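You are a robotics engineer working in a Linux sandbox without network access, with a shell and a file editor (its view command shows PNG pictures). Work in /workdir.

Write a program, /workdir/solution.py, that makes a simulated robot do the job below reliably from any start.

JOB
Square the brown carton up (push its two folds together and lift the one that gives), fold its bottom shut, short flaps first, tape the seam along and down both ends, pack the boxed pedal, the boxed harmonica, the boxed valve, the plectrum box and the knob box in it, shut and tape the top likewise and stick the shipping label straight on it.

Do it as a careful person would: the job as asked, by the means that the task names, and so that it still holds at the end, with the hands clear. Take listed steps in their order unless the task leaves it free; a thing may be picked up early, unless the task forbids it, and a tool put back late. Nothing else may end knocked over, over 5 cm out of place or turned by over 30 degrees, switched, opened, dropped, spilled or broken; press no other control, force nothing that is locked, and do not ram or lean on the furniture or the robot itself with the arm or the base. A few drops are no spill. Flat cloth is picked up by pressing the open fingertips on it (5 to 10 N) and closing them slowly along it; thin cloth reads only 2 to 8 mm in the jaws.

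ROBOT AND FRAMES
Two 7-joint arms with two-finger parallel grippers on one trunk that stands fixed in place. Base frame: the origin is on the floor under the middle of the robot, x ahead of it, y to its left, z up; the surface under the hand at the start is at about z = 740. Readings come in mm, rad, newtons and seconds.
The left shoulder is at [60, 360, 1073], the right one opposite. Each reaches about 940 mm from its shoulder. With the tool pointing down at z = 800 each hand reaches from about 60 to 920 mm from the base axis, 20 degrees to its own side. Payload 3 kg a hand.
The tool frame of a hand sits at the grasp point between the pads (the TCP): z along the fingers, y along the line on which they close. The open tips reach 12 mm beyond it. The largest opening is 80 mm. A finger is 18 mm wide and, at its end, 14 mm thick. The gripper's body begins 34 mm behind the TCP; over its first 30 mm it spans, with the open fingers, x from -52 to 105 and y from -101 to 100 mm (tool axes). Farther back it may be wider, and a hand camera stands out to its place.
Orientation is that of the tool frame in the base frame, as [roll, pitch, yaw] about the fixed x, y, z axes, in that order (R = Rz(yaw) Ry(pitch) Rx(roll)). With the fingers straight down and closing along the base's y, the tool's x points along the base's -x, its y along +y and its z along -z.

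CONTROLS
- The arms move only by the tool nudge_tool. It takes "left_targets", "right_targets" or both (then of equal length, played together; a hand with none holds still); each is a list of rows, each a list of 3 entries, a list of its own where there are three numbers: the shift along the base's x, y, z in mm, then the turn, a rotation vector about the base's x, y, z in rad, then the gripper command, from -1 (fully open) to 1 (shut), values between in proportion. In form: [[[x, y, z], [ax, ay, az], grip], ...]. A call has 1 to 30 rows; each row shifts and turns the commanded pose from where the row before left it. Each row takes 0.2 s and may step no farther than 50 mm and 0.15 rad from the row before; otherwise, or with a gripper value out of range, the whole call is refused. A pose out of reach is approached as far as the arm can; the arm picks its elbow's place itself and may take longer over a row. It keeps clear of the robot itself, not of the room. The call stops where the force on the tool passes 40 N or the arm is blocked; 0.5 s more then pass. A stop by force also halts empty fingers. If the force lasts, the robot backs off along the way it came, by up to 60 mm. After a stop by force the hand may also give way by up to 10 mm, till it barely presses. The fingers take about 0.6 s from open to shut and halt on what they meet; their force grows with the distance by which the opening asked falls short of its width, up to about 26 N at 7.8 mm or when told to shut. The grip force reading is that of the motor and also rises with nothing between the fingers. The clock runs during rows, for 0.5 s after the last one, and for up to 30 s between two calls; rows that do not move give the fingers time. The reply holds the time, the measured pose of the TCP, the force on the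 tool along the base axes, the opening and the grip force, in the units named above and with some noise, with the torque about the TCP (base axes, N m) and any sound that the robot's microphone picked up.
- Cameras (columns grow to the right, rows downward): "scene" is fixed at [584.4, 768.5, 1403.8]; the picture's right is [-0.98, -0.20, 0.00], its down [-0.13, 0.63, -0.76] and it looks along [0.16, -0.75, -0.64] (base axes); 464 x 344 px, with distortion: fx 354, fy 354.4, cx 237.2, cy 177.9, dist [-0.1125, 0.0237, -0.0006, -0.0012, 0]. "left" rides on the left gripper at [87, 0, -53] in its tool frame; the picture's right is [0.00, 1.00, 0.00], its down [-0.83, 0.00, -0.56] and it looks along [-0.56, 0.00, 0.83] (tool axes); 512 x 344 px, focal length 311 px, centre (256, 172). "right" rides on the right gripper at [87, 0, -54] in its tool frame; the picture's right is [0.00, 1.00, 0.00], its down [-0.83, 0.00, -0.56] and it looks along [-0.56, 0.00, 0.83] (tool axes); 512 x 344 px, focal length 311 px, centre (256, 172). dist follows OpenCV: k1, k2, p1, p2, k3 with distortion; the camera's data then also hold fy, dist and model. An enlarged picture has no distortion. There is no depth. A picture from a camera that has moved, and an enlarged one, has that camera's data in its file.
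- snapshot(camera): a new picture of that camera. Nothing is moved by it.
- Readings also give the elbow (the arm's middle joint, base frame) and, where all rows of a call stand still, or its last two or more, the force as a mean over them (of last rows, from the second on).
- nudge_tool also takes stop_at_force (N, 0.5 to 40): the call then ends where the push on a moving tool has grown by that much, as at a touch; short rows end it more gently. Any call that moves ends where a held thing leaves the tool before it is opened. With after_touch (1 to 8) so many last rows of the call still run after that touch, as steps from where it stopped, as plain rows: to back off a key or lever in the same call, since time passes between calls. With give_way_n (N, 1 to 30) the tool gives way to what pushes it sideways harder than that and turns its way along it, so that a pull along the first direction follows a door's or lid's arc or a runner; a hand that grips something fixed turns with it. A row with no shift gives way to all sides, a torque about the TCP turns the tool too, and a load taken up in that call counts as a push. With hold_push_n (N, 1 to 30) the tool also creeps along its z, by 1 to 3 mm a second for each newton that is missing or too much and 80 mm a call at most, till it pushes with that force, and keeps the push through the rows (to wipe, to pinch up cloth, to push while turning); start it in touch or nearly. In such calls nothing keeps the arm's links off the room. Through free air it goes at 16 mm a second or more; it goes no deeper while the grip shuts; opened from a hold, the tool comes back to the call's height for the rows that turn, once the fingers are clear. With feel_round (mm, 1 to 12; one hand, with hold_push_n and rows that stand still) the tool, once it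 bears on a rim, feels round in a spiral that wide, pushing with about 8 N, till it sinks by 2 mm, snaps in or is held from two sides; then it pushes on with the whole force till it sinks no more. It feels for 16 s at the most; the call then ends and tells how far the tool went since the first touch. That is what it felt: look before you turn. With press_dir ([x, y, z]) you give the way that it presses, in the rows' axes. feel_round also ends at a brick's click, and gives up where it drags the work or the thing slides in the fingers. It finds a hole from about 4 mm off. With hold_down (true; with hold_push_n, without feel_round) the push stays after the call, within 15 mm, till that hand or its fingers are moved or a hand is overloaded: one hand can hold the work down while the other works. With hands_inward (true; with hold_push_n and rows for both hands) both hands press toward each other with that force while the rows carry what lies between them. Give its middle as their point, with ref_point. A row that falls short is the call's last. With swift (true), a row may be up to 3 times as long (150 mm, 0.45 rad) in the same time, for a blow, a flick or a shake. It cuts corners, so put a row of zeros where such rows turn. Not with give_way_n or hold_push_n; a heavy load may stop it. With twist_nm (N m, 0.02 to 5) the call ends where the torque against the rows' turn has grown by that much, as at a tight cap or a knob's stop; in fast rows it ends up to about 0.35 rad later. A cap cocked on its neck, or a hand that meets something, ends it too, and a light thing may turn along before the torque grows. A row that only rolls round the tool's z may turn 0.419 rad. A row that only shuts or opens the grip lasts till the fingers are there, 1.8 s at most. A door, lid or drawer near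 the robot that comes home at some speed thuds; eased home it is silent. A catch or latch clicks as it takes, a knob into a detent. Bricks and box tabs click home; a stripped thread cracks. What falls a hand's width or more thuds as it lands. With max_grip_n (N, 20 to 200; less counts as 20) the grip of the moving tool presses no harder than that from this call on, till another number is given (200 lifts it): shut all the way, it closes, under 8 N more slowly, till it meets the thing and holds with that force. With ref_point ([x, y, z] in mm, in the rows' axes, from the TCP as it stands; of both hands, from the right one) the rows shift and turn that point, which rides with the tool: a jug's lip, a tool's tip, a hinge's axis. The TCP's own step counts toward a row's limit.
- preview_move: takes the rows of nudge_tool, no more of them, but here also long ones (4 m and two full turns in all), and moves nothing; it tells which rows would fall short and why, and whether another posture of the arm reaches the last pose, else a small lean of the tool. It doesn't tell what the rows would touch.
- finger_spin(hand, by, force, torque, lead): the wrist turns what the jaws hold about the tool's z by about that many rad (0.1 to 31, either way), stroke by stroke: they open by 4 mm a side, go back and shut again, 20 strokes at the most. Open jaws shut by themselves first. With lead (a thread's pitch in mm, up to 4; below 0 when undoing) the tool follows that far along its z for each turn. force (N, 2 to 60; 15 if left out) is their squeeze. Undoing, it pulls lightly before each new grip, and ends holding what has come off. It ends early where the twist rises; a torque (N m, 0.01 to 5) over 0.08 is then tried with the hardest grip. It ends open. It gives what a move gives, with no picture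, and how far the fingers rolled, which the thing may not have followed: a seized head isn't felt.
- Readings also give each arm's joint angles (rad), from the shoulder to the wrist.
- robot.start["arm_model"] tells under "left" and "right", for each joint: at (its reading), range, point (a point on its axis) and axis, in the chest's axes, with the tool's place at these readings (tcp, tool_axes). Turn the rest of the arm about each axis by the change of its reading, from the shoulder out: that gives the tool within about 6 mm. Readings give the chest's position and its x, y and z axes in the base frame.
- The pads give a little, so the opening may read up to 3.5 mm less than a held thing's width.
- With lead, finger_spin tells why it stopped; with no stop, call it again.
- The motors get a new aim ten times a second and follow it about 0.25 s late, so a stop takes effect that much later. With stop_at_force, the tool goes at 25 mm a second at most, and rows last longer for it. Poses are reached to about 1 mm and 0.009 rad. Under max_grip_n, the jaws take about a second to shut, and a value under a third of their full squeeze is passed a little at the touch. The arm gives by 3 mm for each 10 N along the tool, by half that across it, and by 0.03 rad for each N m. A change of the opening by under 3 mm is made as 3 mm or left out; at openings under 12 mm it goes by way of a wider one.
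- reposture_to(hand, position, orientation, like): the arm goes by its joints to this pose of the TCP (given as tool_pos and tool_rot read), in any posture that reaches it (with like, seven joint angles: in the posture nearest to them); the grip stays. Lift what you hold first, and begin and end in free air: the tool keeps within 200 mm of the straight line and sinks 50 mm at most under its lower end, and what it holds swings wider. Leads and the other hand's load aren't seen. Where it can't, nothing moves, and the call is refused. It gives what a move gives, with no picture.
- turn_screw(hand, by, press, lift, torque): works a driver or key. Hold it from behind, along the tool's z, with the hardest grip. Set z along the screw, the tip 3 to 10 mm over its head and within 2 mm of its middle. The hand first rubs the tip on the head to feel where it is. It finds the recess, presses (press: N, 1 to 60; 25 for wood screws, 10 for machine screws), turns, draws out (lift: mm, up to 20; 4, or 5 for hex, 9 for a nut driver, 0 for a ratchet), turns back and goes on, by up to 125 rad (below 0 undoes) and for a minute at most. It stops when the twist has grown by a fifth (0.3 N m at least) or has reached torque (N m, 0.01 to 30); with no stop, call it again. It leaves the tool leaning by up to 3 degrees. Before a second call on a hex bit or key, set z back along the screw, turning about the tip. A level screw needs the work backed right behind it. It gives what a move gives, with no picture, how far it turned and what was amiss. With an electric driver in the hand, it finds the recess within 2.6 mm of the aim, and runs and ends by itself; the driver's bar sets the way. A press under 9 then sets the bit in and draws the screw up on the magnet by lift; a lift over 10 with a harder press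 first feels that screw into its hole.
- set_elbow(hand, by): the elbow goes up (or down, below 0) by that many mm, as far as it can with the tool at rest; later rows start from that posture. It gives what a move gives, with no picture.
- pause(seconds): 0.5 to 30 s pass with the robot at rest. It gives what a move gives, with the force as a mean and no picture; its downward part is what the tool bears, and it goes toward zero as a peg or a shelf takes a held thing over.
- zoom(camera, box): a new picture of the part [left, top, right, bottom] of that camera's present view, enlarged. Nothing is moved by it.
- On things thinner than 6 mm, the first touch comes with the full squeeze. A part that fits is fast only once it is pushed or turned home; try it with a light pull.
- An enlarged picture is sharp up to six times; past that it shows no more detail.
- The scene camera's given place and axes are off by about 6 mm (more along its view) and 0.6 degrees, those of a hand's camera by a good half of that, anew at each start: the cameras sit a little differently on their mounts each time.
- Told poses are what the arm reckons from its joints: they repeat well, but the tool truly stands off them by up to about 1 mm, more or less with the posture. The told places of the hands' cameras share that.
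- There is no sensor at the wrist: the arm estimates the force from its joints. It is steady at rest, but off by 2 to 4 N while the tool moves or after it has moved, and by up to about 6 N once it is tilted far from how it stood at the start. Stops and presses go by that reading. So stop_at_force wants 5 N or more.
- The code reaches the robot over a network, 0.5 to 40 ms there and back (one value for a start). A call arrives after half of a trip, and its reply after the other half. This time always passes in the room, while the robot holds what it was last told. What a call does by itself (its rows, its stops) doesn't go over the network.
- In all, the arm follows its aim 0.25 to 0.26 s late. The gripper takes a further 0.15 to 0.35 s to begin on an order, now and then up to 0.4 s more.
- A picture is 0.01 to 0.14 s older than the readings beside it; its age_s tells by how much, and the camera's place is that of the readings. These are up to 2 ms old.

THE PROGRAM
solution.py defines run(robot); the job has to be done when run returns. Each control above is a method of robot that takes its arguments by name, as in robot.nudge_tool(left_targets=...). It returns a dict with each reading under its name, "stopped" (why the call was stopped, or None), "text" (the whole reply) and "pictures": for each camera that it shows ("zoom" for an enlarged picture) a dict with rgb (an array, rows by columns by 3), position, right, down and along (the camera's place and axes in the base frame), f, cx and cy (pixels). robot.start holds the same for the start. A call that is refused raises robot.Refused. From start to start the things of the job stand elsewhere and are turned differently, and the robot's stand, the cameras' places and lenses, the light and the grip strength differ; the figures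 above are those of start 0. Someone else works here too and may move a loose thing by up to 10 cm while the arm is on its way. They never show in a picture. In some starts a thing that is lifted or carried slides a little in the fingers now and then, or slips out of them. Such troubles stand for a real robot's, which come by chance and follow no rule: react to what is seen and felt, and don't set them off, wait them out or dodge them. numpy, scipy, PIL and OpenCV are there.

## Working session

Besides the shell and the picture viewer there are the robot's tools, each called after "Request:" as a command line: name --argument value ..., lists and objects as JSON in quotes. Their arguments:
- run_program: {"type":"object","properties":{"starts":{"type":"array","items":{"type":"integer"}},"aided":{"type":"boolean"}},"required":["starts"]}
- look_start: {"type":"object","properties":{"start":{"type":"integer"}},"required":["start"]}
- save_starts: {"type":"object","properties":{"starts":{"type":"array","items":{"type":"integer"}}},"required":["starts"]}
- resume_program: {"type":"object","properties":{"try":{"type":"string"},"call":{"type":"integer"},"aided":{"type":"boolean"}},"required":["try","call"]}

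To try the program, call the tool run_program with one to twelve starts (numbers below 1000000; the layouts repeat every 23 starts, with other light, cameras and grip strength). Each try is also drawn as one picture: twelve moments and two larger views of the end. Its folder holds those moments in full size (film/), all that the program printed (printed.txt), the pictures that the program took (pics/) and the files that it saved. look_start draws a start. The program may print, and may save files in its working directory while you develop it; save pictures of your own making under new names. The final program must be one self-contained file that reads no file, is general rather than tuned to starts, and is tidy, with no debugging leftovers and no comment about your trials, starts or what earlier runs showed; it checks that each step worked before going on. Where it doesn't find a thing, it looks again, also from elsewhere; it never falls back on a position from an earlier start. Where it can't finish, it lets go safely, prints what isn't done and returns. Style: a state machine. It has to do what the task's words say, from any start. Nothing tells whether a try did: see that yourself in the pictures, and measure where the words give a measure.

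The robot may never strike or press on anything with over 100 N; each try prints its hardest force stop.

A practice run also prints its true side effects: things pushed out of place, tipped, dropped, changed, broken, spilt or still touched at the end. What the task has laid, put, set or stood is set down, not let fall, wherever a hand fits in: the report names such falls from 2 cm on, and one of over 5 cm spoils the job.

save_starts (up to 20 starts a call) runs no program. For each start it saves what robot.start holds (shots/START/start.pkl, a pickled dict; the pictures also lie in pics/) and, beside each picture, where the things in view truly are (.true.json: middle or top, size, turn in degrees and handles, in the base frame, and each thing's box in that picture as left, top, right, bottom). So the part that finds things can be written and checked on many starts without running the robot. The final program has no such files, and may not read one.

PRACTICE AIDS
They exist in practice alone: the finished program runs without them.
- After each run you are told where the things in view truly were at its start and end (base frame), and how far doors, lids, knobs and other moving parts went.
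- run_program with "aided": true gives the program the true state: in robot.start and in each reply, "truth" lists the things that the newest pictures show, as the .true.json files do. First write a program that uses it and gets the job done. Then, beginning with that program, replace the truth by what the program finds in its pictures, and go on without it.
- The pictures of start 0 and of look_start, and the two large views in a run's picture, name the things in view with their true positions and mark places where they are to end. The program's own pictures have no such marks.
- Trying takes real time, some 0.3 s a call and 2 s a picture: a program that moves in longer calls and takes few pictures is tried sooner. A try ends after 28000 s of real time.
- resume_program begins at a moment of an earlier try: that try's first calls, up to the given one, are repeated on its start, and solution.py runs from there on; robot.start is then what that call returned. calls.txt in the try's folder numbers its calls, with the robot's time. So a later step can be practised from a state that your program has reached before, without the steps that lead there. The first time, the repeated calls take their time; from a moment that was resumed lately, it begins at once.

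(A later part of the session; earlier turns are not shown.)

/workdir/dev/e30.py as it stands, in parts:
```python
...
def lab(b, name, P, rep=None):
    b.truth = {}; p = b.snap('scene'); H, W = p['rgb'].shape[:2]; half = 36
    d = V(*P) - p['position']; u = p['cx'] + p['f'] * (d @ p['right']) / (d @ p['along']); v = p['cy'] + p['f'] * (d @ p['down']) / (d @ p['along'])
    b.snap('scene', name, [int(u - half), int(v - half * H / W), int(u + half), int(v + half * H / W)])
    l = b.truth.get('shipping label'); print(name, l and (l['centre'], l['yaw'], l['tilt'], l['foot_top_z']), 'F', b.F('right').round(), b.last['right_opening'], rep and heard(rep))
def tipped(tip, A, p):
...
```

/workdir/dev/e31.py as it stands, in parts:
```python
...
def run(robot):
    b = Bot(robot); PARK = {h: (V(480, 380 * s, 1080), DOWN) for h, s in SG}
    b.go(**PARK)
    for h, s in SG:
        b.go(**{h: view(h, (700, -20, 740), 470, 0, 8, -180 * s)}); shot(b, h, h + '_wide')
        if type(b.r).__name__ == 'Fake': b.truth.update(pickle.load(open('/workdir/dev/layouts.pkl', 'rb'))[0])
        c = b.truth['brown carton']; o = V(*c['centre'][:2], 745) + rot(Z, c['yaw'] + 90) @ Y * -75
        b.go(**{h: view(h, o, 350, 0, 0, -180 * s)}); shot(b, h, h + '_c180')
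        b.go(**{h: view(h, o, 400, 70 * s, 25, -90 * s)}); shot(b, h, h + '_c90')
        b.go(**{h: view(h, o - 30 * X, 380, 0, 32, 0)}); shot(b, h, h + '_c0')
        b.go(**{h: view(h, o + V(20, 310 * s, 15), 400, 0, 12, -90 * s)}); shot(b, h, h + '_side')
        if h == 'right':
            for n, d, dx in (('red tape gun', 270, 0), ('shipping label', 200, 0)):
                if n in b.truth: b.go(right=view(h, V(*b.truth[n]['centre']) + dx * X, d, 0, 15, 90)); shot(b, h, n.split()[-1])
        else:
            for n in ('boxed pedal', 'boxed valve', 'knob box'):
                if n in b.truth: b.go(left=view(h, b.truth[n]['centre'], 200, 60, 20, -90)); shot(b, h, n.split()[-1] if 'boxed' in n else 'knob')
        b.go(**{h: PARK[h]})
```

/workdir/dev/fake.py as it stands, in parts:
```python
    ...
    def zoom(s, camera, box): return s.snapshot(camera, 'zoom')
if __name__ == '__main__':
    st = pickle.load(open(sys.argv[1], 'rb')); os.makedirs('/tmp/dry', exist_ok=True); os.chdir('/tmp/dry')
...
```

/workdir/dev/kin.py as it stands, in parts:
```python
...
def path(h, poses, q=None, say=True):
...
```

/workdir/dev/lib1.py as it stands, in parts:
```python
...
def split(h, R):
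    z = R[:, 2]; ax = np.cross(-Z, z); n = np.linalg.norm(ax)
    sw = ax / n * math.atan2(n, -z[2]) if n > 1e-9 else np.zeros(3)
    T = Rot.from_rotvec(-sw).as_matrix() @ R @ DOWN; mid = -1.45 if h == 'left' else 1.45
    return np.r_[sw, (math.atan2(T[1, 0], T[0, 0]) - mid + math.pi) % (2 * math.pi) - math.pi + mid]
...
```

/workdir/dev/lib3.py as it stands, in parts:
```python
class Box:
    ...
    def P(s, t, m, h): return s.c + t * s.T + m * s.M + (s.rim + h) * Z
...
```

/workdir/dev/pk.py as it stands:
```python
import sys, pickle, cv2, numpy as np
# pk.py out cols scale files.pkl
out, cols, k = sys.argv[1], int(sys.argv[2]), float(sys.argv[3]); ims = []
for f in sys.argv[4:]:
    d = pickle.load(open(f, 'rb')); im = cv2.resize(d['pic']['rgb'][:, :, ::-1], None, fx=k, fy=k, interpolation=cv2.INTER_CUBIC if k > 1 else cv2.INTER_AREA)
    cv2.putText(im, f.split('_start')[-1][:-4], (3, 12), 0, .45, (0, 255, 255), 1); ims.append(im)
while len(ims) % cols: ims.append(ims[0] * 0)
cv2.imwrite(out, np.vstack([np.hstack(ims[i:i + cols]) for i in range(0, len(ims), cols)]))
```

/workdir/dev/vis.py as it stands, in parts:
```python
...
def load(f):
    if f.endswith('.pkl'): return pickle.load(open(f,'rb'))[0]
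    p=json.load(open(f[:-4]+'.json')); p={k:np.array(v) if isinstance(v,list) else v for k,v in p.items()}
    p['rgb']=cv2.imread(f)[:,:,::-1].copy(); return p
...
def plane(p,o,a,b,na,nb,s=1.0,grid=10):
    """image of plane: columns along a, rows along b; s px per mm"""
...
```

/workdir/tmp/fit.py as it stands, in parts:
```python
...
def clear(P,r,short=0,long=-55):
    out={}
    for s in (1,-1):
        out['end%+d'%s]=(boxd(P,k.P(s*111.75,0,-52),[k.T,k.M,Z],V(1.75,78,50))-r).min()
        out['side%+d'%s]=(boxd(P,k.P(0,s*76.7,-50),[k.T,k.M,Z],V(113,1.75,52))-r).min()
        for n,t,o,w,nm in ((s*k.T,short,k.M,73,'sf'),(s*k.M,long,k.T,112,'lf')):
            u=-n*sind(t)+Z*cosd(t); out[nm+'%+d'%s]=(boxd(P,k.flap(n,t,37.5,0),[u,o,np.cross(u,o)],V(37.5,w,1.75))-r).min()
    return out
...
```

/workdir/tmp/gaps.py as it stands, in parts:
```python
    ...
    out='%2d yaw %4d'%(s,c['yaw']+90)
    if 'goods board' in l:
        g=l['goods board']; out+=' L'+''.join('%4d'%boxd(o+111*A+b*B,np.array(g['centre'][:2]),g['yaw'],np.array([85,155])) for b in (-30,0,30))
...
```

View /workdir/tmp/a.png

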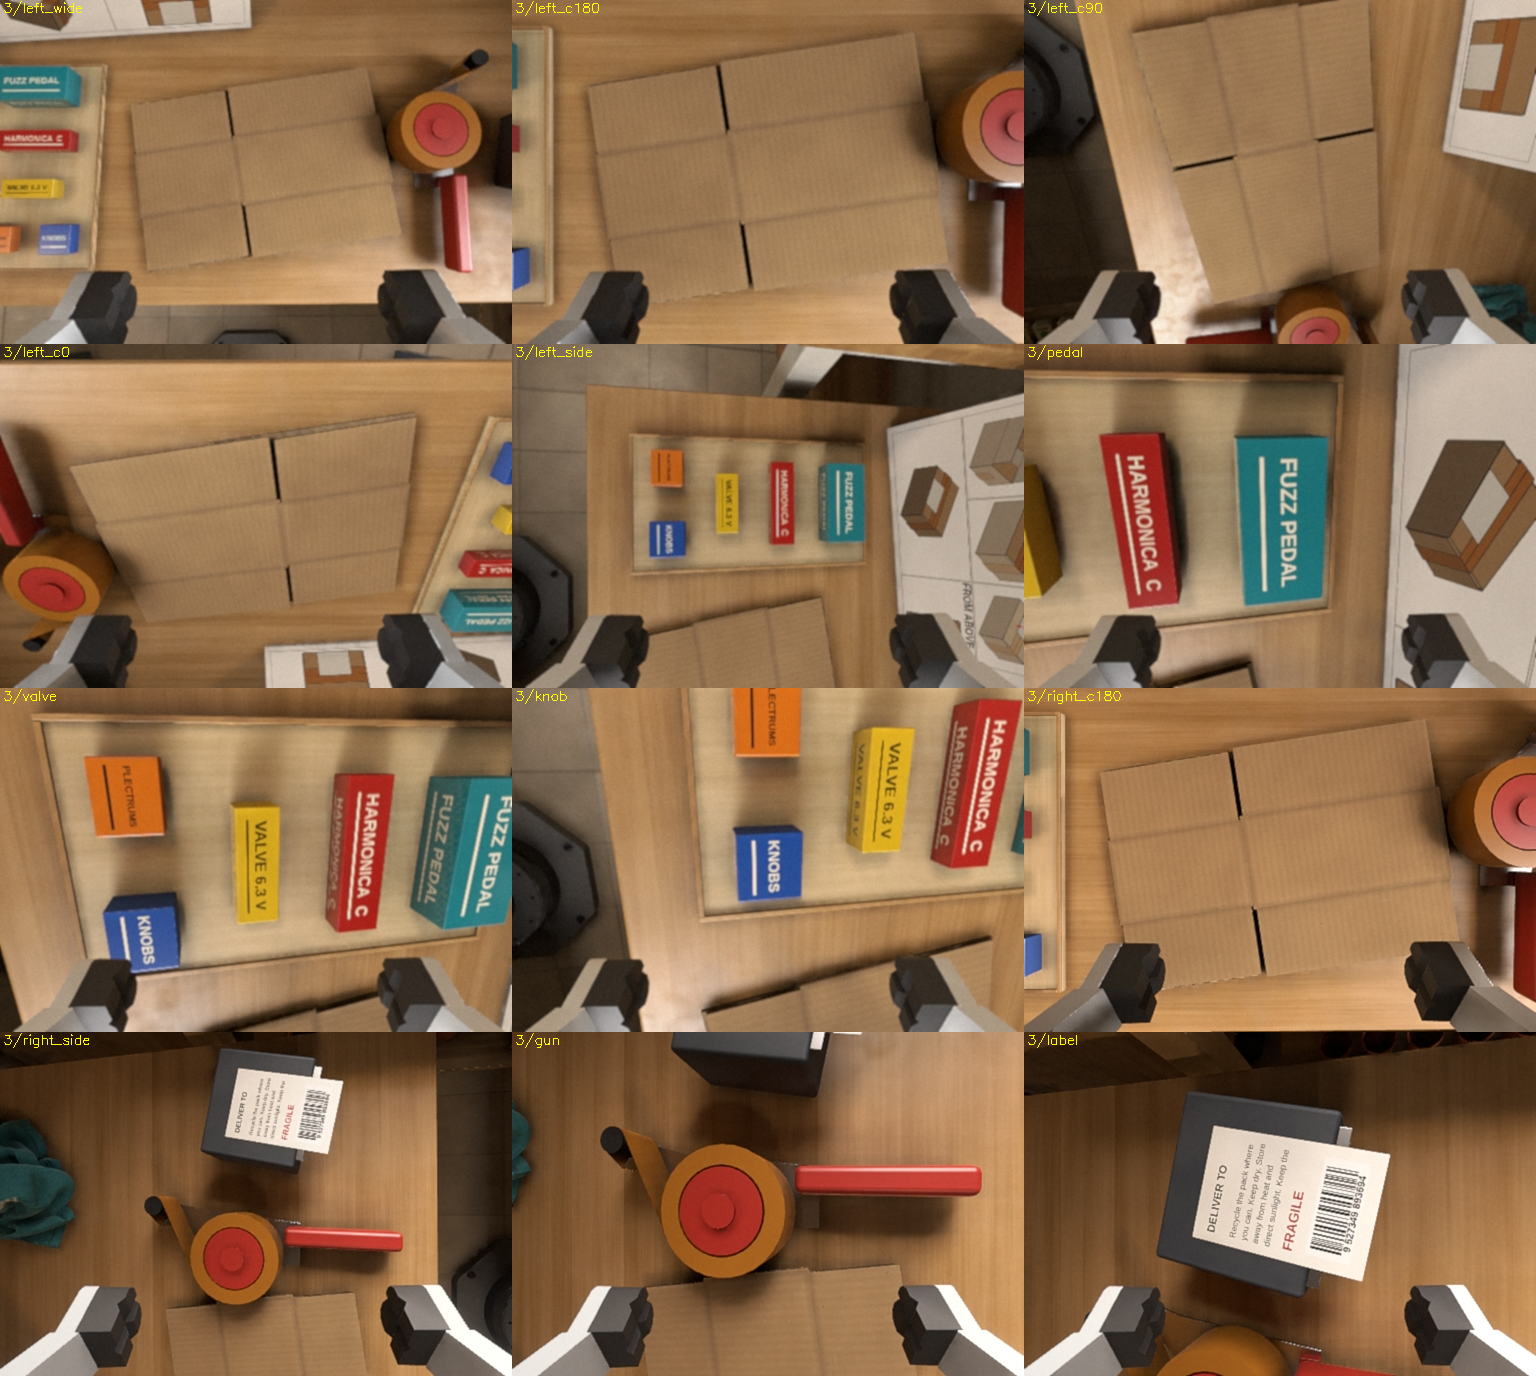

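```bash
cd /workdir && cat > tmp/rect.py <<'EOF'
import sys; sys.path.insert(0,'dev')
import pickle, numpy as np, cv2, vis
d=pickle.load(open('runs/058_start0/right_c180.pkl','rb')); p=d['pic']
c=[t for t in d['truth'] if t['name']=='brown carton'][0]; a=np.radians(c['yaw']+90); B=np.array([np.cos(a),np.sin(a),0]); A=np.array([-np.sin(a),np.cos(a),0])
o=np.array([*c['centre'][:2],752.5])
im=vis.plane(p,o+130*A+140*B,-A,-B,410,280,s=3,grid=0)
im=np.clip((im.astype(float)-im.mean((0,1)))*2.5+128,0,255).astype(np.uint8)
for x in range(0,410,10): cv2.line(im,(x*3,0),(x*3,8),(0,0,0),1); x%20==0 and cv2.putText(im,str(130-x),(x*3-10,20),0,.33,(0,0,0),1)
for y in range(0,280,10): cv2.line(im,(0,y*3),(8,y*3),(0,0,0),1); cv2.putText(im,str(140-y),(10,y*3+4),0,.33,(0,0,0),1)
cv2.imwrite('tmp/a.png',im)
print({k:v for k,v in p.items() if k!='rgb'})
for t in d['truth']: print({k:v for k,v in t.items() if k in('name','centre','size','pivot','handles','yaw')})
EOF
python tmp/rect.py
```

```text
{'position': array([ 741.9,  -31.1, 1093.8]), 'right': array([ 0.0018, -1.    ,  0.0012]), 'down': array([-1.    , -0.0018, -0.0082]), 'along': array([ 0.0082, -0.0011, -1.    ]), 'f': 310.6, 'cx': 256.0, 'cy': 172.0, 'age_s': 0.025}
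{'name': 'brown carton', 'centre': [740.0, 44.0, 742.0], 'size': [220.0, 101.0, 4.0], 'yaw': -88.0}
{'name': 'boxed pedal', 'centre': [875.0, 295.0, 764.0], 'size': [100.0, 50.0, 36.0], 'yaw': -90.0}
{'name': 'brown carton inside', 'size': [208.0, 138.0], 'yaw': -88.0}
{'name': 'boxed harmonica', 'centre': [795.0, 295.0, 757.0], 'size': [105.0, 30.0, 22.0], 'yaw': -90.0}
{'name': 'boxed valve', 'centre': [725.0, 295.0, 759.0], 'size': [72.0, 26.0, 26.0], 'yaw': -90.0}
{'name': 'plectrum box', 'centre': [655.0, 337.0, 756.0], 'size': [42.0, 36.0, 20.0], 'yaw': -90.0}
{'name': 'knob box', 'centre': [655.0, 253.0, 758.0], 'size': [42.0, 40.0, 24.0], 'yaw': -90.0}
{'name': 'shipping label', 'centre': [774.0, -450.0, 815.0], 'size': [76.0, 114.0, 0.0], 'yaw': -90.0}
{'name': 'brown carton back wall', 'centre': [745.0, -106.0, 751.0], 'pivot': [750.0, -216.0, 749.0]}
{'name': 'brown carton back bottom flap', 'centre': [657.0, -109.0, 751.0], 'handles': [[628.0, -146.0, 751.0]], 'pivot': [695.0, -108.0, 751.0]}
{'name': 'brown carton front bottom flap', 'centre': [651.0, 40.0, 742.0], 'handles': [[620.0, 75.0, 742.0]], 'pivot': [689.0, 42.0, 742.0]}
{'name': 'brown carton left wall', 'centre': [739.0, 79.0, 748.0], 'pivot': [741.0, 4.0, 749.0]}
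{'name': 'brown carton left bottom flap', 'centre': [654.0, 76.0, 748.0], 'handles': [[625.0, 51.0, 749.0]], 'pivot': [692.0, 77.0, 748.0]}
{'name': 'brown carton back top flap', 'centre': [834.0, -103.0, 751.0], 'handles': [[864.0, -102.0, 751.0]], 'pivot': [796.0, -104.0, 751.0]}
{'name': 'brown carton front top flap', 'centre': [829.0, 47.0, 742.0], 'handles': [[859.0, 48.0, 742.0]], 'pivot': [791.0, 46.0, 742.0]}
{'name': 'brown carton left top flap', 'centre': [824.0, 82.0, 748.0], 'handles': [[853.0, 83.0, 748.0]], 'pivot': [785.0, 81.0, 748.0]}
```

View /workdir/tmp/a.png

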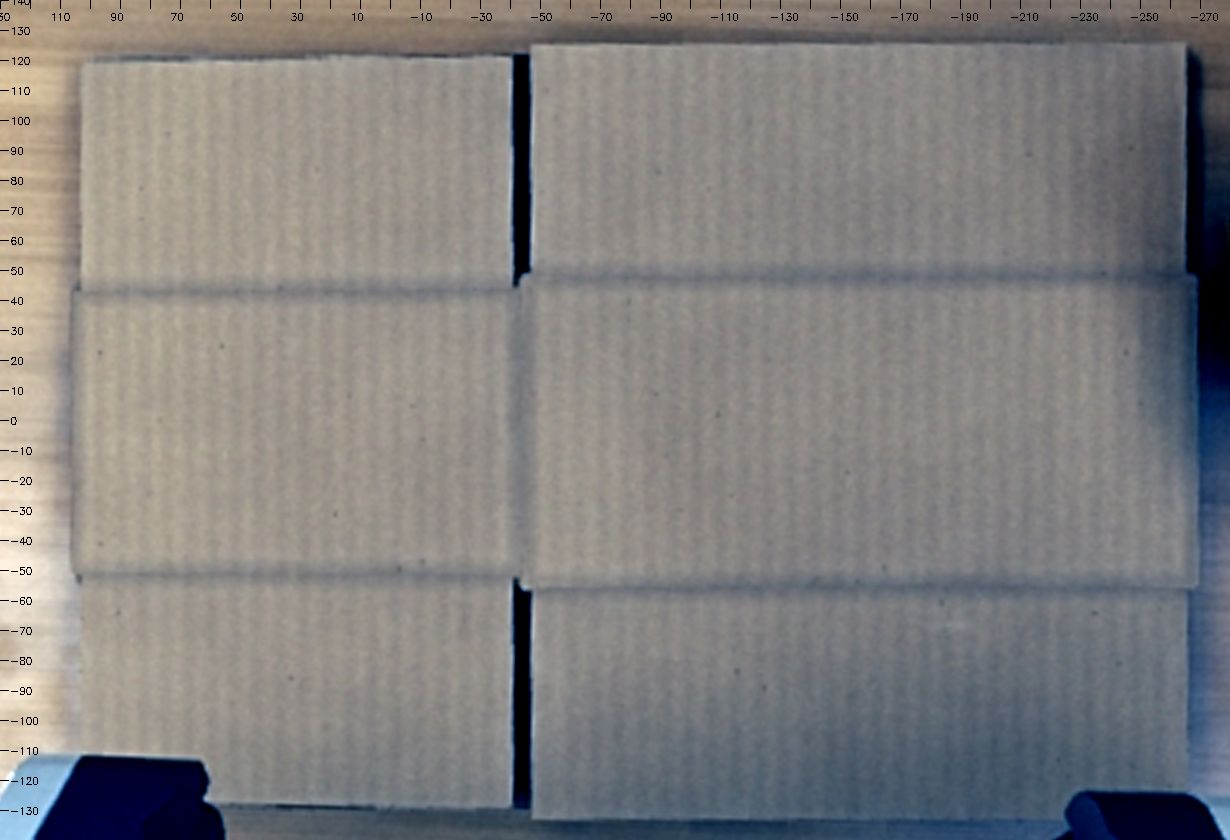

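```bash
cd /workdir && mkdir -p src && cat > src/p1_geometry.py <<'EOF'
"""Erect, tape, pack and label a carton with two arms.

Lengths are in mm and angles in degrees, in the robot's base frame, unless a name says otherwise.
"""
import itertools
import math
from collections import Counter
from dataclasses import dataclass, replace

import cv2
import numpy as np
from scipy.optimize import least_squares
from scipy.spatial.transform import Rotation


class Setback(Exception):
    """A step did not have the effect that it should have had."""


class Dropped(Setback):
    """The thing in the hand has slipped out of it."""


# ---------------------------------------------------------------------------- geometry

X, Y, Z = np.eye(3)
DOWN = np.diag([-1.0, 1.0, -1.0])       # tool pointing down, its camera toward the robot
SIDE = {"left": 1, "right": -1}
TABLE = 740.0


def vec(*values):
    return np.array(values, float)


def unit(v):
    return v / np.linalg.norm(v, axis=-1, keepdims=True)


def sind(angle):
    return math.sin(math.radians(angle))


def cosd(angle):
    return math.cos(math.radians(angle))


def rot(axis, angle):
    return Rotation.from_rotvec(unit(axis) * math.radians(angle)).as_matrix()


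def frame(z, x):
    """The orientation with this z axis whose x axis comes nearest to x."""
    z = unit(z)
    y = unit(np.cross(z, x))
    return np.column_stack([np.cross(y, z), y, z])


def wrapped(angle, period):
    """The angle modulo period, centred on zero."""
    return (angle + period / 2) % period - period / 2


def placed(points, pose):
    """Points given in a thing's own frame, with the thing at pose (x, y, yaw)."""
    return points @ rot(Z, pose[2]).T + vec(pose[0], pose[1], 0)


EOF
cat > src/p2_vision.py <<'EOF'
# ---------------------------------------------------------------------------- pictures

class View:
    """A hand camera's picture. mount corrects the camera's told place (mm) and axes (degrees)."""

    def __init__(self, picture, mount):
        self.picture = picture
        self.remount(mount)
        self.log = np.log(picture["rgb"].astype(np.float32) + 10)
        red, green, blue = cv2.split(self.log)
        self.channels = cv2.merge([(red + green + blue) / 3, 2 * (red - green), 2 * (green - blue)])
        self.clear = np.zeros(red.shape, np.float32)       # what the open fingers leave free
        self.clear[3:-3, 3:-3] = 1
        self.clear[int(picture["cy"]) + 90:, np.abs(np.arange(red.shape[1]) - picture["cx"]) > 108] = 0
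        self.slopes = {}

    def remount(self, mount):
        told = np.array([self.picture[axis] for axis in ("right", "down", "along")])
        self.eye = self.picture["position"] + mount[:3] @ told
        self.axes = Rotation.from_rotvec(mount[3:], degrees=True).as_matrix() @ told
        self.centre = vec(self.picture["cx"], self.picture["cy"]) - 0.5

    def project(self, points):
        ahead = (points - self.eye) @ self.axes.T
        return ahead[..., :2] / np.maximum(ahead[..., 2:], 1) * self.picture["f"] + self.centre

    def on_level(self, pixels, z):
        """Where the rays through these pixels meet the height z."""
        rays = (pixels - self.centre) / self.picture["f"] @ self.axes[:2] + self.axes[2]
        return self.eye + rays * (z - self.eye[2]) / rays[..., 2:]

    def sample(self, image, pixels):
        flat = pixels.reshape(-1, 2).astype(np.float32)
        grid = np.pad(flat, ((0, -len(flat) % 256), (0, 0))).reshape(-1, 256, 2)
        values = cv2.remap(image, grid, None, cv2.INTER_LINEAR).reshape(grid.size // 2, -1)
        return values[:len(flat)].reshape(pixels.shape[:-1] + image.shape[2:])

    def shows(self, pixels):
        return self.sample(self.clear, pixels) > 0.9

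    def contrast(self, strokes, blur, samples=8):
        """How strong an edge runs along each stroke (a pair of pixels)."""
        if blur not in self.slopes:
            smooth = cv2.GaussianBlur(self.channels, (0, 0), blur)
            self.slopes[blur] = [slope * self.clear[..., None] * blur for slope in np.gradient(smooth, axis=(1, 0))]
        start, end = strokes[..., :1, :], strokes[..., 1:, :]
        pixels = start + (end - start) * ((np.arange(samples) + 0.5) / samples)[:, None]
        across = normals(strokes)
        step = sum(self.sample(slope, pixels).mean(-2) * across[..., i:i + 1]
                   for i, slope in enumerate(self.slopes[blur]))
        return np.linalg.norm(step, axis=-1)


def normals(strokes):
    along = strokes[..., 1, :] - strokes[..., 0, :]
    return unit(np.stack([-along[..., 1], along[..., 0]], -1) + 1e-9)


def cut_up(edges, length):
    """Edges (pairs of points) cut into pieces of about this length."""
    pieces = []
    for start, end in edges:
        marks = np.linspace(start, end, max(1, round(math.dist(start, end) / length)) + 1)
        pieces += zip(marks, marks[1:])
    return np.array(pieces).reshape(-1, 2, 3)


def search(view, pieces, guess, reach, turn, step=3.0):
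    """The pose (x, y, yaw), within reach and turn of the guess, at which the pieces lie best on edges."""
    radius = np.linalg.norm(pieces[..., :2], axis=-1).max()
    scale = view.picture["f"] / np.linalg.norm(placed(pieces.mean((0, 1)), guess) - view.eye)
    blur = round(max(1.0, 0.6 * step * scale), 1)
    shifts = np.arange(-round(reach / step), round(reach / step) + 1) * step
    shifts = np.array([(guess[0] + x, guess[1] + y, 0) for x in shifts for y in shifts])
    best, pose = -1, None
    for yaw in guess[2] + np.linspace(-turn, turn, 2 * math.ceil(math.radians(turn) * radius / step / 1.4) + 1):
        strokes = view.project(placed(pieces, (0, 0, yaw)) + shifts[:, None, None])
        scores = np.sqrt(view.contrast(strokes, blur, 3)).mean(-1)
        if scores.max() > best:
            best, pose = scores.max(), vec(*shifts[scores.argmax(), :2], yaw)
    return pose if step <= 1.5 else search(view, pieces, pose, 1.5 * step, math.degrees(2 * step / radius), step / 2)


def adjust(views, strokes_at, start, spread, reaches=(3, 2, 1.5)):
    """Fit parameters so that strokes_at(parameters), one array for each view, lie on the pictures' edges.

    spread is how far each parameter may be expected to be from start. Returns the parameters and the
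    share of the strokes that found an edge.
    """
    values = start
    for reach in reaches:
        shifts = np.linspace(-reach, reach, int(8 * reach) + 1)
        strokes = strokes_at(values)
        strength = np.hstack([view.contrast(own + shifts[:, None, None, None] * normals(own)[:, None], 0.9)
                              for view, own in zip(views, strokes)])
        shown = np.hstack([view.shows(own).all(-1) for view, own in zip(views, strokes)])
        peak = strength.argmax(0)
        found = shown & (peak > 0) & (peak < len(shifts) - 1) & (strength.max(0) > 0.012)
        across = normals(np.vstack(strokes))
        edge = np.vstack(strokes).mean(1) + shifts[peak, None] * across
        weight = found * np.sqrt(np.minimum(strength.max(0) / 0.06, 1))

        def misses(trial):
            return ((np.vstack(strokes_at(trial)).mean(1) - edge) * across).sum(1)

        values = least_squares(lambda trial: np.r_[weight * misses(trial), 0.3 * (trial - start) / spread],
                               values, loss="soft_l1", f_scale=0.4, x_scale=spread).x
    return values, (found & (np.abs(misses(values)) < 1)).sum() / max(shown.sum(), len(shown) / 2)


EOF
cat > tmp/t1.py <<'EOF'
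import sys, pickle, glob, time
exec(open('src/p1_geometry.py').read()); exec(open('src/p2_vision.py').read())
np.set_printoptions(precision=2, suppress=True, linewidth=200)
def flat_edges(P):
    hl, hs, fl, fs, ins, eL, eR, zl, zb, sl = P
    def top(a): return float(np.interp(a, (-40, 110), (zb, zl)))
    def pt(b, a): return (b, a + 75, top(a))
    E = [(pt(-hs, eL), pt(hs, eL)), (pt(-hl, eR), pt(hl, eR))]
    for s in (1, -1):
        E += [(pt(s * fl, -40 - sl), pt(s * fl, eR + ins)), (pt(s * fs, -40 + sl), pt(s * fs, eL - ins))]
        E += [(pt(s * (hl + 4), a), pt(s * (fl - 2), a)) for a in (-40 - sl, eR + ins)] + [(pt(s * (hs + 4), a), pt(s * (fs - 2), a)) for a in (-40 + sl, eL - ins)]
    return np.array(E)
P0 = vec(50.5, 47, 126, 122.5, 3, 110, -260, 747, 752.5, 2.7)
def pieces(P, n=3):
    E = flat_edges(P); out = []
    for (a, b), L in zip(E, np.linalg.norm(np.diff(flat_edges(P0), axis=1)[:, 0], axis=1)):
        m = np.linspace(a, b, max(1, round(L / 35)) + 1); out += zip(m, m[1:])
    return np.array(out)
if __name__ == '__main__':
  for r in sorted(glob.glob('runs/058*')):
    for h in ('left', 'right'):
        D = [pickle.load(open(f'{r}/{h}_{n}.pkl', 'rb')) for n in ('wide', 'c180', 'c90', 'c0')]
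        c = [t for d in D for t in d['truth'] if t['name'] == 'brown carton'][0]; T = vec(*placed(vec(0, -75, 0), (*c['centre'][:2], c['yaw'] + 90))[:2], c['yaw'] + 90)
        vs = [View(d['pic'], np.zeros(6)) for d in D]; t0 = time.time()
        p = search(vs[0], cut_up(flat_edges(P0), 70), vec(700, -20, 0), 130, 30, 5); t1 = time.time() - t0
        ps = [search(v, pieces(P0), p, 12, 2) for v in vs]
        def strokes(q):
            for v in vs: v.remount(q[3:9])
            return [v.project(placed(pieces(P0 + q[9:]), q[:3])) for v in vs]
        spread = np.r_[10, 10, 3, [3] * 3, [.3] * 3, .01, .01, 2, 2, 2, 2, 2, .5, .01, 1]
        q0 = np.r_[np.mean(ps, 0), np.zeros(16)]
        def each(q):
            for v in vs: v.remount(q[3:9])
            return np.concatenate([(v.project(placed(pieces(P0), q[:3])) - View.project(w, placed(pieces(P0), pp))).ravel() for v, w, pp in zip(vs, raw, ps)] + [(q[3:9] / spread[3:9]) * 3])
        raw = [View(d['pic'], np.zeros(6)) for d in D]
        q0[:9] = least_squares(each, q0[:9]).x
        q, sup = adjust(vs, strokes, q0, spread, (4, 3, 2, 1.5))
        print(r[-7:], h[0], '%.1fs' % t1, 'raw', *[(pp - T).round(1) for pp in ps[1:]], '| fit', q[:3] - T, 'mount', q[3:9], '%.2f' % sup, '\n      dims', (P0 + q[9:])[2:].round(1))
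EOF
python tmp/t1.py
```

```text
_start0 l 1.3s raw [ 2.4  3.5 -0.2] [-2.1  2.  -0.2] [ 0.9 -2.5 -0.2] | fit [1.4  0.84 0.59] mount [ 2.55  1.28 -1.37 -0.06 -0.08  0.8 ] 0.97 
      dims [ 126.5  122.7    3.5  110.3 -260.7  747.   752.5    2.1]
_start0 r 1.1s raw [ 0.1 -4.   0.3] [-1.4  5.   0.3] [ 3.1  5.  -0.2] | fit [ 0.89 -0.13  0.2 ] mount [-3.53 -3.2   6.48 -0.17  0.14  0.14] 0.97 
      dims [ 126.8  122.8    3.6  110.1 -261.   748.4  752.5    2.2]
start12 l 1.2s raw [ 1.3 -2.2  0.2] [ 2.8 -0.7  0.2] [-0.2  0.8  0.2] | fit [ 0.66 -0.92  0.11] mount [ 0.42 -0.79  3.36  0.07  0.31  0.07] 0.98 
      dims [ 126.7  122.7    2.8  110.  -260.1  746.8  752.5    2.5]
start12 r 1.0s raw [ 54.3 236.3  24.5] [ 61.8 233.3  20.9] [ 52.8 236.3  24.5] | fit [ 69.74 233.9   20.96] mount [-2.7  -4.33  1.08  0.51 -0.14 -2.86] 0.50 
      dims [ 127.4  122.4    2.1  114.2 -258.8  747.7  752.5    3.2]
_start3 l 1.1s raw [1.1 1.3 0.8] [1.1 1.3 0.3] [ 1.1 -0.2  0.3] | fit [1.01 0.46 0.48] mount [-0.71 -1.04  1.84  0.09 -0.21 -0.11] 0.96 
      dims [ 126.9  123.     3.2  110.6 -261.4  746.7  752.5    1.9]
_start3 r 1.1s raw [4.8 1.3 0.4] [ 1.8 -3.2  0.4] [-2.7  1.3  0.4] | fit [1.28 0.85 0.01] mount [-1.18  4.06  2.13 -0.1  -0.17 -0.46] 0.89 
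      dims [ 126.5  122.6    3.1  109.8 -260.1  747.4  752.5    2. ]
_start9 l 1.0s raw [-3.4  1.5  0.4] [-3.4 -4.5  0.4] [ 4.1 -3.   0.4] | fit [0.16 0.05 0.6 ] mount [ 0.5  -1.86 -4.97 -0.28 -0.39  0.09] 0.99 
      dims [ 126.9  122.9    3.7  110.8 -261.3  747.4  752.5    2.4]
_start9 r 1.1s raw [-3.4  0.8  0.9] [-1.9  5.3  0.4] [1.1 3.8 0.9] | fit [-0.62  2.29  0.74] mount [-0.52 -1.43 -1.78 -0.17  0.15  0.11] 0.97 
      dims [ 127.3  123.3    3.8  111.2 -262.1  747.7  752.5    2. ]
```

```bash
cd /workdir && python - <<'EOF'
import re
s=open('src/p2_vision.py').read()
a=s.index('def search('); b=s.index('def adjust(')
s=s[:a]+'''def search(view, pieces, guess, reach, turn, step=3.0, tries=6):
    """Score and pose (x, y, yaw), within reach and turn of the guess, at which the pieces lie best on edges."""
    radius = np.linalg.norm(pieces[..., :2], axis=-1).max()
    scale = view.picture["f"] / np.linalg.norm(placed(pieces.mean((0, 1)), guess) - view.eye)
    blur = round(max(1.0, 0.5 * step * scale), 1)
    offsets = np.arange(-round(reach / step), round(reach / step) + 1) * step
    shifts = np.array([(guess[0] + x, guess[1] + y, 0) for x in offsets for y in offsets])
    found = []
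    for yaw in guess[2] + np.linspace(-turn, turn, 2 * math.ceil(math.radians(turn) * radius / step / 1.4) + 1):
        strokes = view.project(placed(pieces, (0, 0, yaw)) + shifts[:, None, None])
        scores = np.log(view.contrast(strokes, blur, 3 if step > 3 else 6) + 0.008).mean(-1)
        for _ in range(2):
            best = scores.argmax()
            found.append((scores[best], vec(*shifts[best, :2], yaw)))
            scores[np.linalg.norm(shifts - shifts[best], axis=1) < 3 * step] = -np.inf
    found.sort(key=lambda entry: -entry[0])
    if step <= 1.5:
        return found[0]
    finer = math.degrees(1.5 * step / radius)
    return max((search(view, pieces, pose, step, finer, step / 2, 1) for _, pose in found[:tries]),
               key=lambda entry: entry[0])


'''+s[b:]
open('src/p2_vision.py','w').write(s)
EOF
cat > tmp/t2.py <<'EOF'
__name__='x'; exec(open('tmp/t1.py').read())
P0=vec(50.5,47,126.7,122.8,3.3,110.3,-260.7,747.3,752.5,2.2)
for r in sorted(glob.glob('runs/058*')):
    for h in ('left','right'):
        D = [pickle.load(open(f'{r}/{h}_{n}.pkl', 'rb')) for n in ('wide', 'c180', 'c90', 'c0')]
        c = [t for d in D for t in d['truth'] if t['name'] == 'brown carton'][0]; T = vec(*placed(vec(0, -75, 0), (*c['centre'][:2], c['yaw'] + 90))[:2], c['yaw'] + 90)
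        t0=time.time(); out=[search(View(d['pic'],np.zeros(6)), cut_up(flat_edges(P0), 70), vec(700,-20,0), 130, 32, 5, 12) for d in D]
        print(r[-7:],h[0],'%.1f'%(time.time()-t0),*['%.2f%s'%(s,(p-T).round()) for s,p in out])
EOF
python tmp/t2.py
```

```text
_start0 l 6.0 -2.16[ 2.  3. -0.] -2.47[ 2.  3. -0.] -2.22[-1.  1. -0.] -2.05[ 1. -3. -0.]
_start0 r 5.2 -2.42[-4. -5.  0.] -2.90[-1. -4.  0.] -2.92[-1.  1.  0.] -2.88[4. 6. 0.]
start12 l 5.2 -2.35[ 0. -4.  0.] -2.43[ 0. -2.  0.] -2.26[3. 0. 0.] -1.92[1. 1. 0.]
start12 r 5.3 -2.42[-2.  0.  0.] -2.79[-1.  0.  0.] -2.82[1. 3. 0.] -2.51[ 1.  3. -0.]
_start3 l 5.0 -2.37[1. 1. 1.] -2.50[1. 1. 1.] -2.13[-0.  1.  1.] -2.16[1. 0. 1.]
_start3 r 5.7 -2.08[5. 1. 1.] -2.18[5. 1. 1.] -2.20[ 2. -2.  0.] -1.83[-3.  1.  0.]
_start9 l 5.2 -2.32[-3.  3.  1.] -2.56[-5.  2.  0.] -2.14[-3. -4.  1.] -1.79[ 5. -3.  0.]
_start9 r 5.5 -2.26[-3.  1.  1.] -2.35[-3.  1.  1.] -2.23[-2.  6.  1.] -2.05[2. 4. 1.]
```

```bash
cd /workdir && cat > tmp/t3.py <<'EOF'
__name__='x'; exec(open('tmp/t1.py').read())
def col(v,P,r=8):
    g=np.array([(x,y,0) for x in np.linspace(-r,r,7) for y in np.linspace(-r,r,7)]); c=np.median(v.sample(v.channels,v.project(P+g)),0); return c/[1,2,2]
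for r in sorted(glob.glob('runs/058*')):
    for h in ('left','right'):
        d=pickle.load(open(f'{r}/{h}_c180.pkl','rb')); v=View(d['pic'],np.zeros(6)); T={t['name']:t for t in d['truth']}
        card=col(v,vec(*T['brown carton']['centre'][:2],750)-60*Y,60); wood=col(v,vec(*T['brown carton']['centre'][:2],740)-60*Y+165*X,15)
        d=pickle.load(open(f'{r}/{h}_side.pkl','rb')); v=View(d['pic'],np.zeros(6)); T={t['name']:t for t in d['truth']}
        out=['card %s wood %s'%(card,wood-card)]
        f=lambda n,P,r=8: out.append('%s%s'%(n,col(v,P,r)-card))
        if h=='left':
            for n in ('boxed pedal','boxed harmonica','boxed valve','plectrum box','knob box'): f(n.replace('boxed ','')[:3],vec(*T[n]['centre'][:2],T[n]['foot_top_z'][1]))
            f('board',vec(*T['boxed valve']['centre'][:2],746)+60*Y)
        else:
            g=T['red tape gun']; P=lambda x,y,z: placed(vec(x,y,z),(*g['centre'][:2],g['yaw']))
            f('handle',P(-90,-14,785),5); f('hub',P(40,11,791),20); f('roll',P(40,58,791),3); f('label',vec(*T['shipping label']['centre']),30)
        print(r[-7:],h[0],*out)
EOF
python tmp/t3.py; python dev/pk.py tmp/a.png 3 1 runs/058_start{0,9,12}/left_side.pkl runs/058_start{0,9,12}/right_side.pkl
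```

```text
_start0 l card [4.75 0.26 0.36] wood [-0.03  0.04  0.09] ped[ 0.09 -0.74 -0.3 ] har[ 0.08  0.42 -0.17] val[ 0.17 -0.04  1.03] ple[0.11 0.32 0.49] kno[-0.1  -0.57 -0.84] board[ 0.49 -0.08 -0.05]
_start0 r card [4.61 0.27 0.38] wood [-0.03  0.04  0.08] handle[-0.51  0.76 -0.22] hub[-0.61  0.81 -0.18] roll[-0.42  0.21  0.48] label[ 0.45 -0.2  -0.31]
start12 l card [4.73 0.21 0.32] wood [-0.18  0.02  0.05] ped[-0.21 -0.73 -0.3 ] har[-0.08  0.29 -0.16] val[ 0.08 -0.03  0.77] ple[-0.14  0.37  0.46] kno[-0.19 -0.45 -0.68] board[ 0.23 -0.06 -0.01]
start12 r card [4.61 0.27 0.37] wood [-0.07  0.04  0.07] handle[-0.24  0.75 -0.2 ] hub[-0.33  0.8  -0.17] roll[-0.11  0.2   0.44] label[ 0.74 -0.21 -0.29]
_start3 l card [4.83 0.23 0.33] wood [-0.13  0.06  0.1 ] ped[-0.1  -0.62 -0.3 ] har[ 0.    0.26 -0.2 ] val[-0.18 -0.    1.08] ple[-0.33  0.39  0.7 ] kno[-0.28 -0.45 -0.75] board[-0.02 -0.02  0.02]
_start3 r card [4.91 0.27 0.37] wood [-0.17  0.07  0.1 ] handle[-0.42  0.7  -0.19] hub[-0.61  0.89 -0.16] roll[-0.4   0.22  0.59] label[ 0.54 -0.21 -0.3 ]
_start9 l card [4.65 0.35 0.4 ] wood [-0.05  0.04  0.09] ped[-0.16 -0.79 -0.31] har[-0.49  0.81 -0.15] val[ 0.07 -0.04  0.8 ] ple[-0.05  0.34  0.5 ] kno[-0.28 -0.59 -0.86] board[ 0.34 -0.09 -0.03]
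_start9 r card [4.62 0.31 0.4 ] wood [-0.04  0.05  0.1 ] handle[-0.59  0.65 -0.24] hub[-0.43  0.76 -0.19] roll[-0.26  0.2   0.43] label[ 0.57 -0.2  -0.3 ]
```

View /workdir/tmp/a.png

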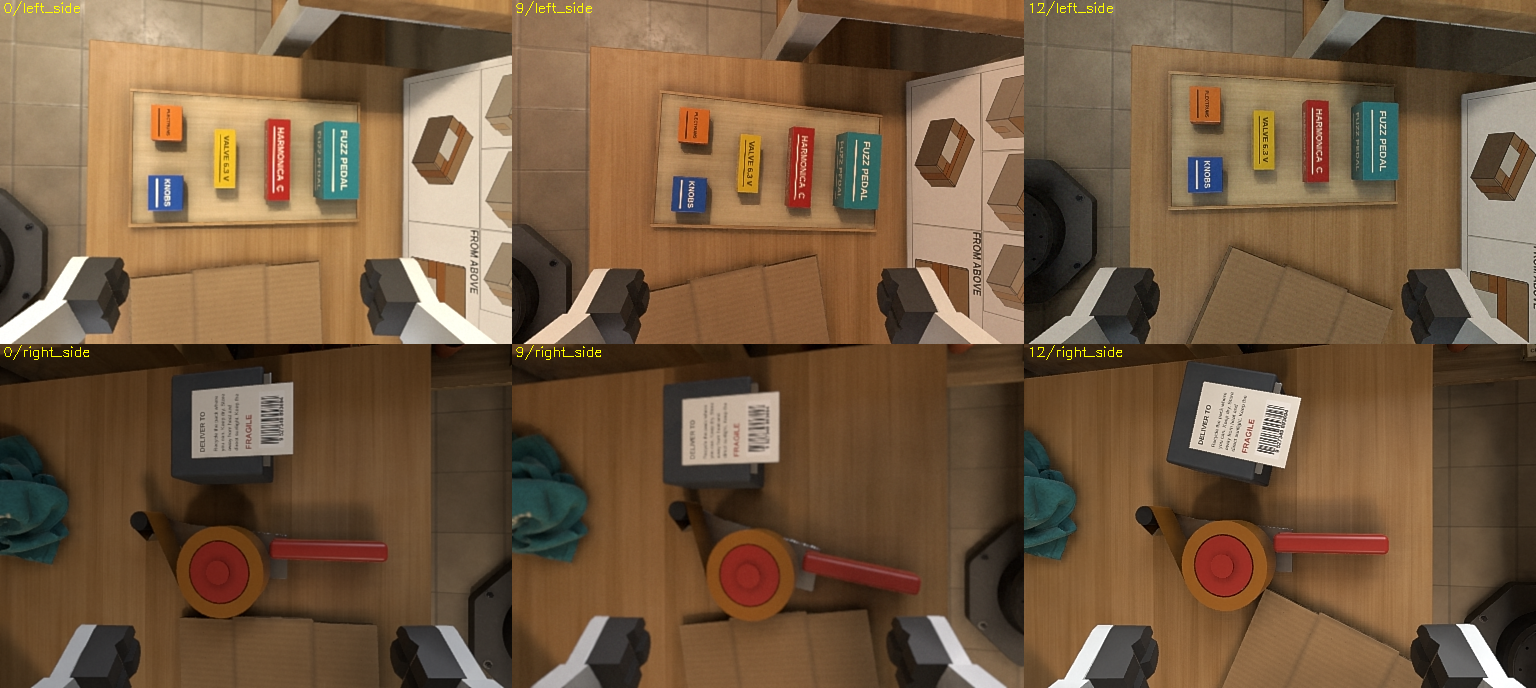

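```bash
cd /workdir && cat > tmp/t4.py <<'EOF'
__name__='x'; exec(open('tmp/t1.py').read())
P0=vec(50.5,47,126.7,122.8,3.3,110.3,-260.7,747.3,752.5,2.2); FP=pieces(P0)
def calib(r):
    D=[pickle.load(open(f'{r}/{h}_{n}.pkl','rb')) for h in ('left','right') for n in ('c180','c90','c0')]
    c = [t for d in D for t in d['truth'] if t['name'] == 'brown carton'][0]; T = vec(*placed(vec(0, -75, 0), (*c['centre'][:2], c['yaw'] + 90))[:2], c['yaw'] + 90)
    vs=[View(d['pic'],np.zeros(6)) for d in D]
    seen=[v.project(placed(FP,search(v,FP,T,12,2)[1])) for v in vs]
    def strokes(q):
        for i,v in enumerate(vs): v.remount(q[3+6*(i//3):][:6])
        return [v.project(placed(FP,q[:3])) for v in vs]
    spread=np.r_[10,10,3,([3]*3+[.3]*3)*2]; q0=np.r_[T,np.zeros(12)]
    q=least_squares(lambda q:np.r_[(np.array(strokes(q))-seen).ravel(),5*(q-q0)/spread],q0).x
    q,sup=adjust(vs,strokes,q,spread,(4,3,2,1.5)); print(r[-7:],q[:3]-T,q[3:9],q[9:],'%.2f'%sup)
    return {'left':q[3:9],'right':q[9:]}
M={r:calib(r) for r in sorted(glob.glob('runs/058*'))}; pickle.dump(M,open('tmp/mounts.pkl','wb'))
def circle(x,y,z,r,n=16,a0=0,a1=360):
    P=[(x+r*cosd(a)/cosd(90/n*(a1-a0)/360)**2,y+r*sind(a)/cosd(90/n*(a1-a0)/360)**2,z) for a in np.linspace(a0,a1,n+1)]; return np.array(list(zip(P,P[1:])))
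def gun(P):
    hx,hy,zh,rh,rr,zr,y0,w,zt,x1=P
    H=[((x,y0+s*w,zt),(x+25,y0+s*w,zt)) for s in (1,-1) for x in (-180,-155,-130,-105)]+[((x1,y0-7,zt),(x1,y0+7,zt))]
    return np.vstack([circle(0,0,zh,rh),circle(0,0,zr,rr),H,circle(hx,hy,795,12,8)])
G0=vec(101.5,-61.5,792,38,55,791,-26,11,780,-192)
for r in M:
    D=[pickle.load(open(f'{r}/{n}.pkl','rb')) for n in ('right_side','gun')]; vs=[View(d['pic'],M[r]['right']) for d in D]
    g=[t for t in D[0]['truth'] if t['name']=='red tape gun'][0]; T=vec(*placed(vec(40,11,0),(*g['centre'][:2],g['yaw']))[:2],g['yaw'])
    s,p=search(vs[1],gun(G0),T,9,5)
    q,sup=adjust(vs,lambda q:[v.project(placed(gun(G0+q[3:]),q[:3])) for v in vs],np.r_[p,np.zeros(10)],np.r_[5,5,3,3,3,3,3,3,3,3,3,3,3],(5,4,3,2))
    print('gun',q[:3]-T,(G0+q[3:]).round(1),'%.2f'%sup, 'handle in gun', placed(vec(*g['handles'][0])-vec(*q[:2],0),(0,0,-q[2])))
    D=[pickle.load(open(f'{r}/{n}.pkl','rb')) for n in ('right_side','label')]; vs=[View(d['pic'],M[r]['right']) for d in D]
    g=[t for t in D[0]['truth'] if t['name']=='shipping label'][0]; T=vec(*g['centre'][:2],g['yaw']+90)
    def rect(a,b,z): C=[(a,b,z),(-a,b,z),(-a,-b,z),(a,-b,z)]; return cut_up(zip(C,C[1:]+C[:1]),20)
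    t0=time.time(); s,p=search(vs[0],rect(57,38,815),vec(740,T[1]+60,0),150,45,4)
    q,sup=adjust(vs,lambda q:[v.project(placed(rect(57,38,815+q[3]),q[:3])) for v in vs],np.r_[p,0],vec(5,5,3,3),(4,3,2))
    print('label',s,p-T,q[:3]-T,q[3],'%.2f'%sup,time.time()-t0)
    d=pickle.load(open(f'{r}/left_side.pkl','rb')); v=View(d['pic'],M[r]['left']); g=[t for t in d['truth'] if t['name']=='goods board'][0]; T=vec(*g['centre'][:2],wrapped(g['yaw']+90,180))
    B=np.vstack([rect(155,85,749),rect(151,81,749)])[::2]; s,p=search(v,B,T+[20,20,0],60,20,4); print('board',s,p-T)
    for h in SIDE:
        v=View(pickle.load(open(f'{r}/{h}_wide.pkl','rb'))['pic'],M[r][h]); print('edge',*search(v,cut_up([((0,-150,740),(0,150,740))],30),vec(540,-20,0),90,6,4),end=' ')
    print()
EOF
python tmp/t4.py
```

```text
_start0 [1.13 0.36 0.54] [ 3.55  1.16 -1.78 -0.03  0.07  0.76] [-5.37 -2.82  7.04 -0.2  -0.1   0.47] 0.96
start12 [ 0.   -0.48  0.6 ] [-0.98 -0.21  2.89 -0.01  0.14  0.51] [-1.27 -4.17  6.81  0.24 -0.15  0.33] 0.89
_start3 [1.14 0.68 0.27] [-1.14 -0.25  2.44 -0.04 -0.27 -0.33] [-1.23  3.63  1.57 -0.05 -0.19 -0.22] 0.94
_start9 [-0.06  0.55  1.44] [-2.16 -1.28 -4.62 -0.39 -0.76  0.85] [ 5.02 -1.21 -0.31 -0.27  0.88  0.87] 0.84
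gun [-4.92 -1.4  -0.48] [ 107.6  -57.7  797.5   36.2   53.9  797.5  -28.5   10.8  779.5 -187.8] 0.80 handle in gun [-128.86  -27.67  769.  ]
label -1.0802074642128403 [2.   0.   0.32] [ 1.88 -0.51  0.47] 1.3572382267202032 0.95 2.1532697677612305
board -2.2498367254560163 [2.  1.  0.6]
edge -2.1512794324409503 [561.   -19.     0.38] edge -2.075492268691114 [561.  -2.   0.] 
gun [-6.89 -1.51  0.58] [ 107.5  -59.9  798.5   37.2   53.8  797.3  -26.5   10.9  783.2 -187.4] 0.87 handle in gun [-127.37  -25.19  769.  ]
label -0.9759372414748217 [0.   0.   0.82] [-1.48 -0.77  0.89] 1.5052902028586794 0.80 2.1724815368652344
board -2.2355396213412604 [ 2.   -1.    0.74]
edge -2.1234972933729144 [512.   -16.     0.38] edge -2.525161267629315 [510.     0.     0.38] 
gun [-4.09 -0.34  0.32] [ 105.2  -59.9  793.9   35.9   55.   793.4  -24.9    8.1  787.2 -187.1] 0.83 handle in gun [-129.5   -28.06  769.  ]
label -1.2358665708734755 [ 0.    1.   -0.15] [-0.26  0.09 -0.09] 1.6894764645170142 0.85 1.5430591106414795
board -2.388178600199461 [0.   0.   0.28]
edge -1.727014827186591 [511.   -27.    -0.09] edge -1.6629811343042893 [511.   -34.     0.09] 
gun [-5.82  1.08  0.8 ] [ 104.5  -60.1  792.2   36.4   54.9  792.3  -26.9   11.   780.1 -189.5] 0.88 handle in gun [-128.01  -25.77  769.  ]
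label -1.4006295860449727 [0.   2.   0.52] [-3.46  2.09  0.62] 2.1655147447498058 0.65 1.4826924800872803
board -2.1352948391154283 [1.   0.   1.39]
edge -2.1411375683315823 [511.   -27.     1.06] edge -2.4429390144899266 [510.    -9.     1.15] 
```

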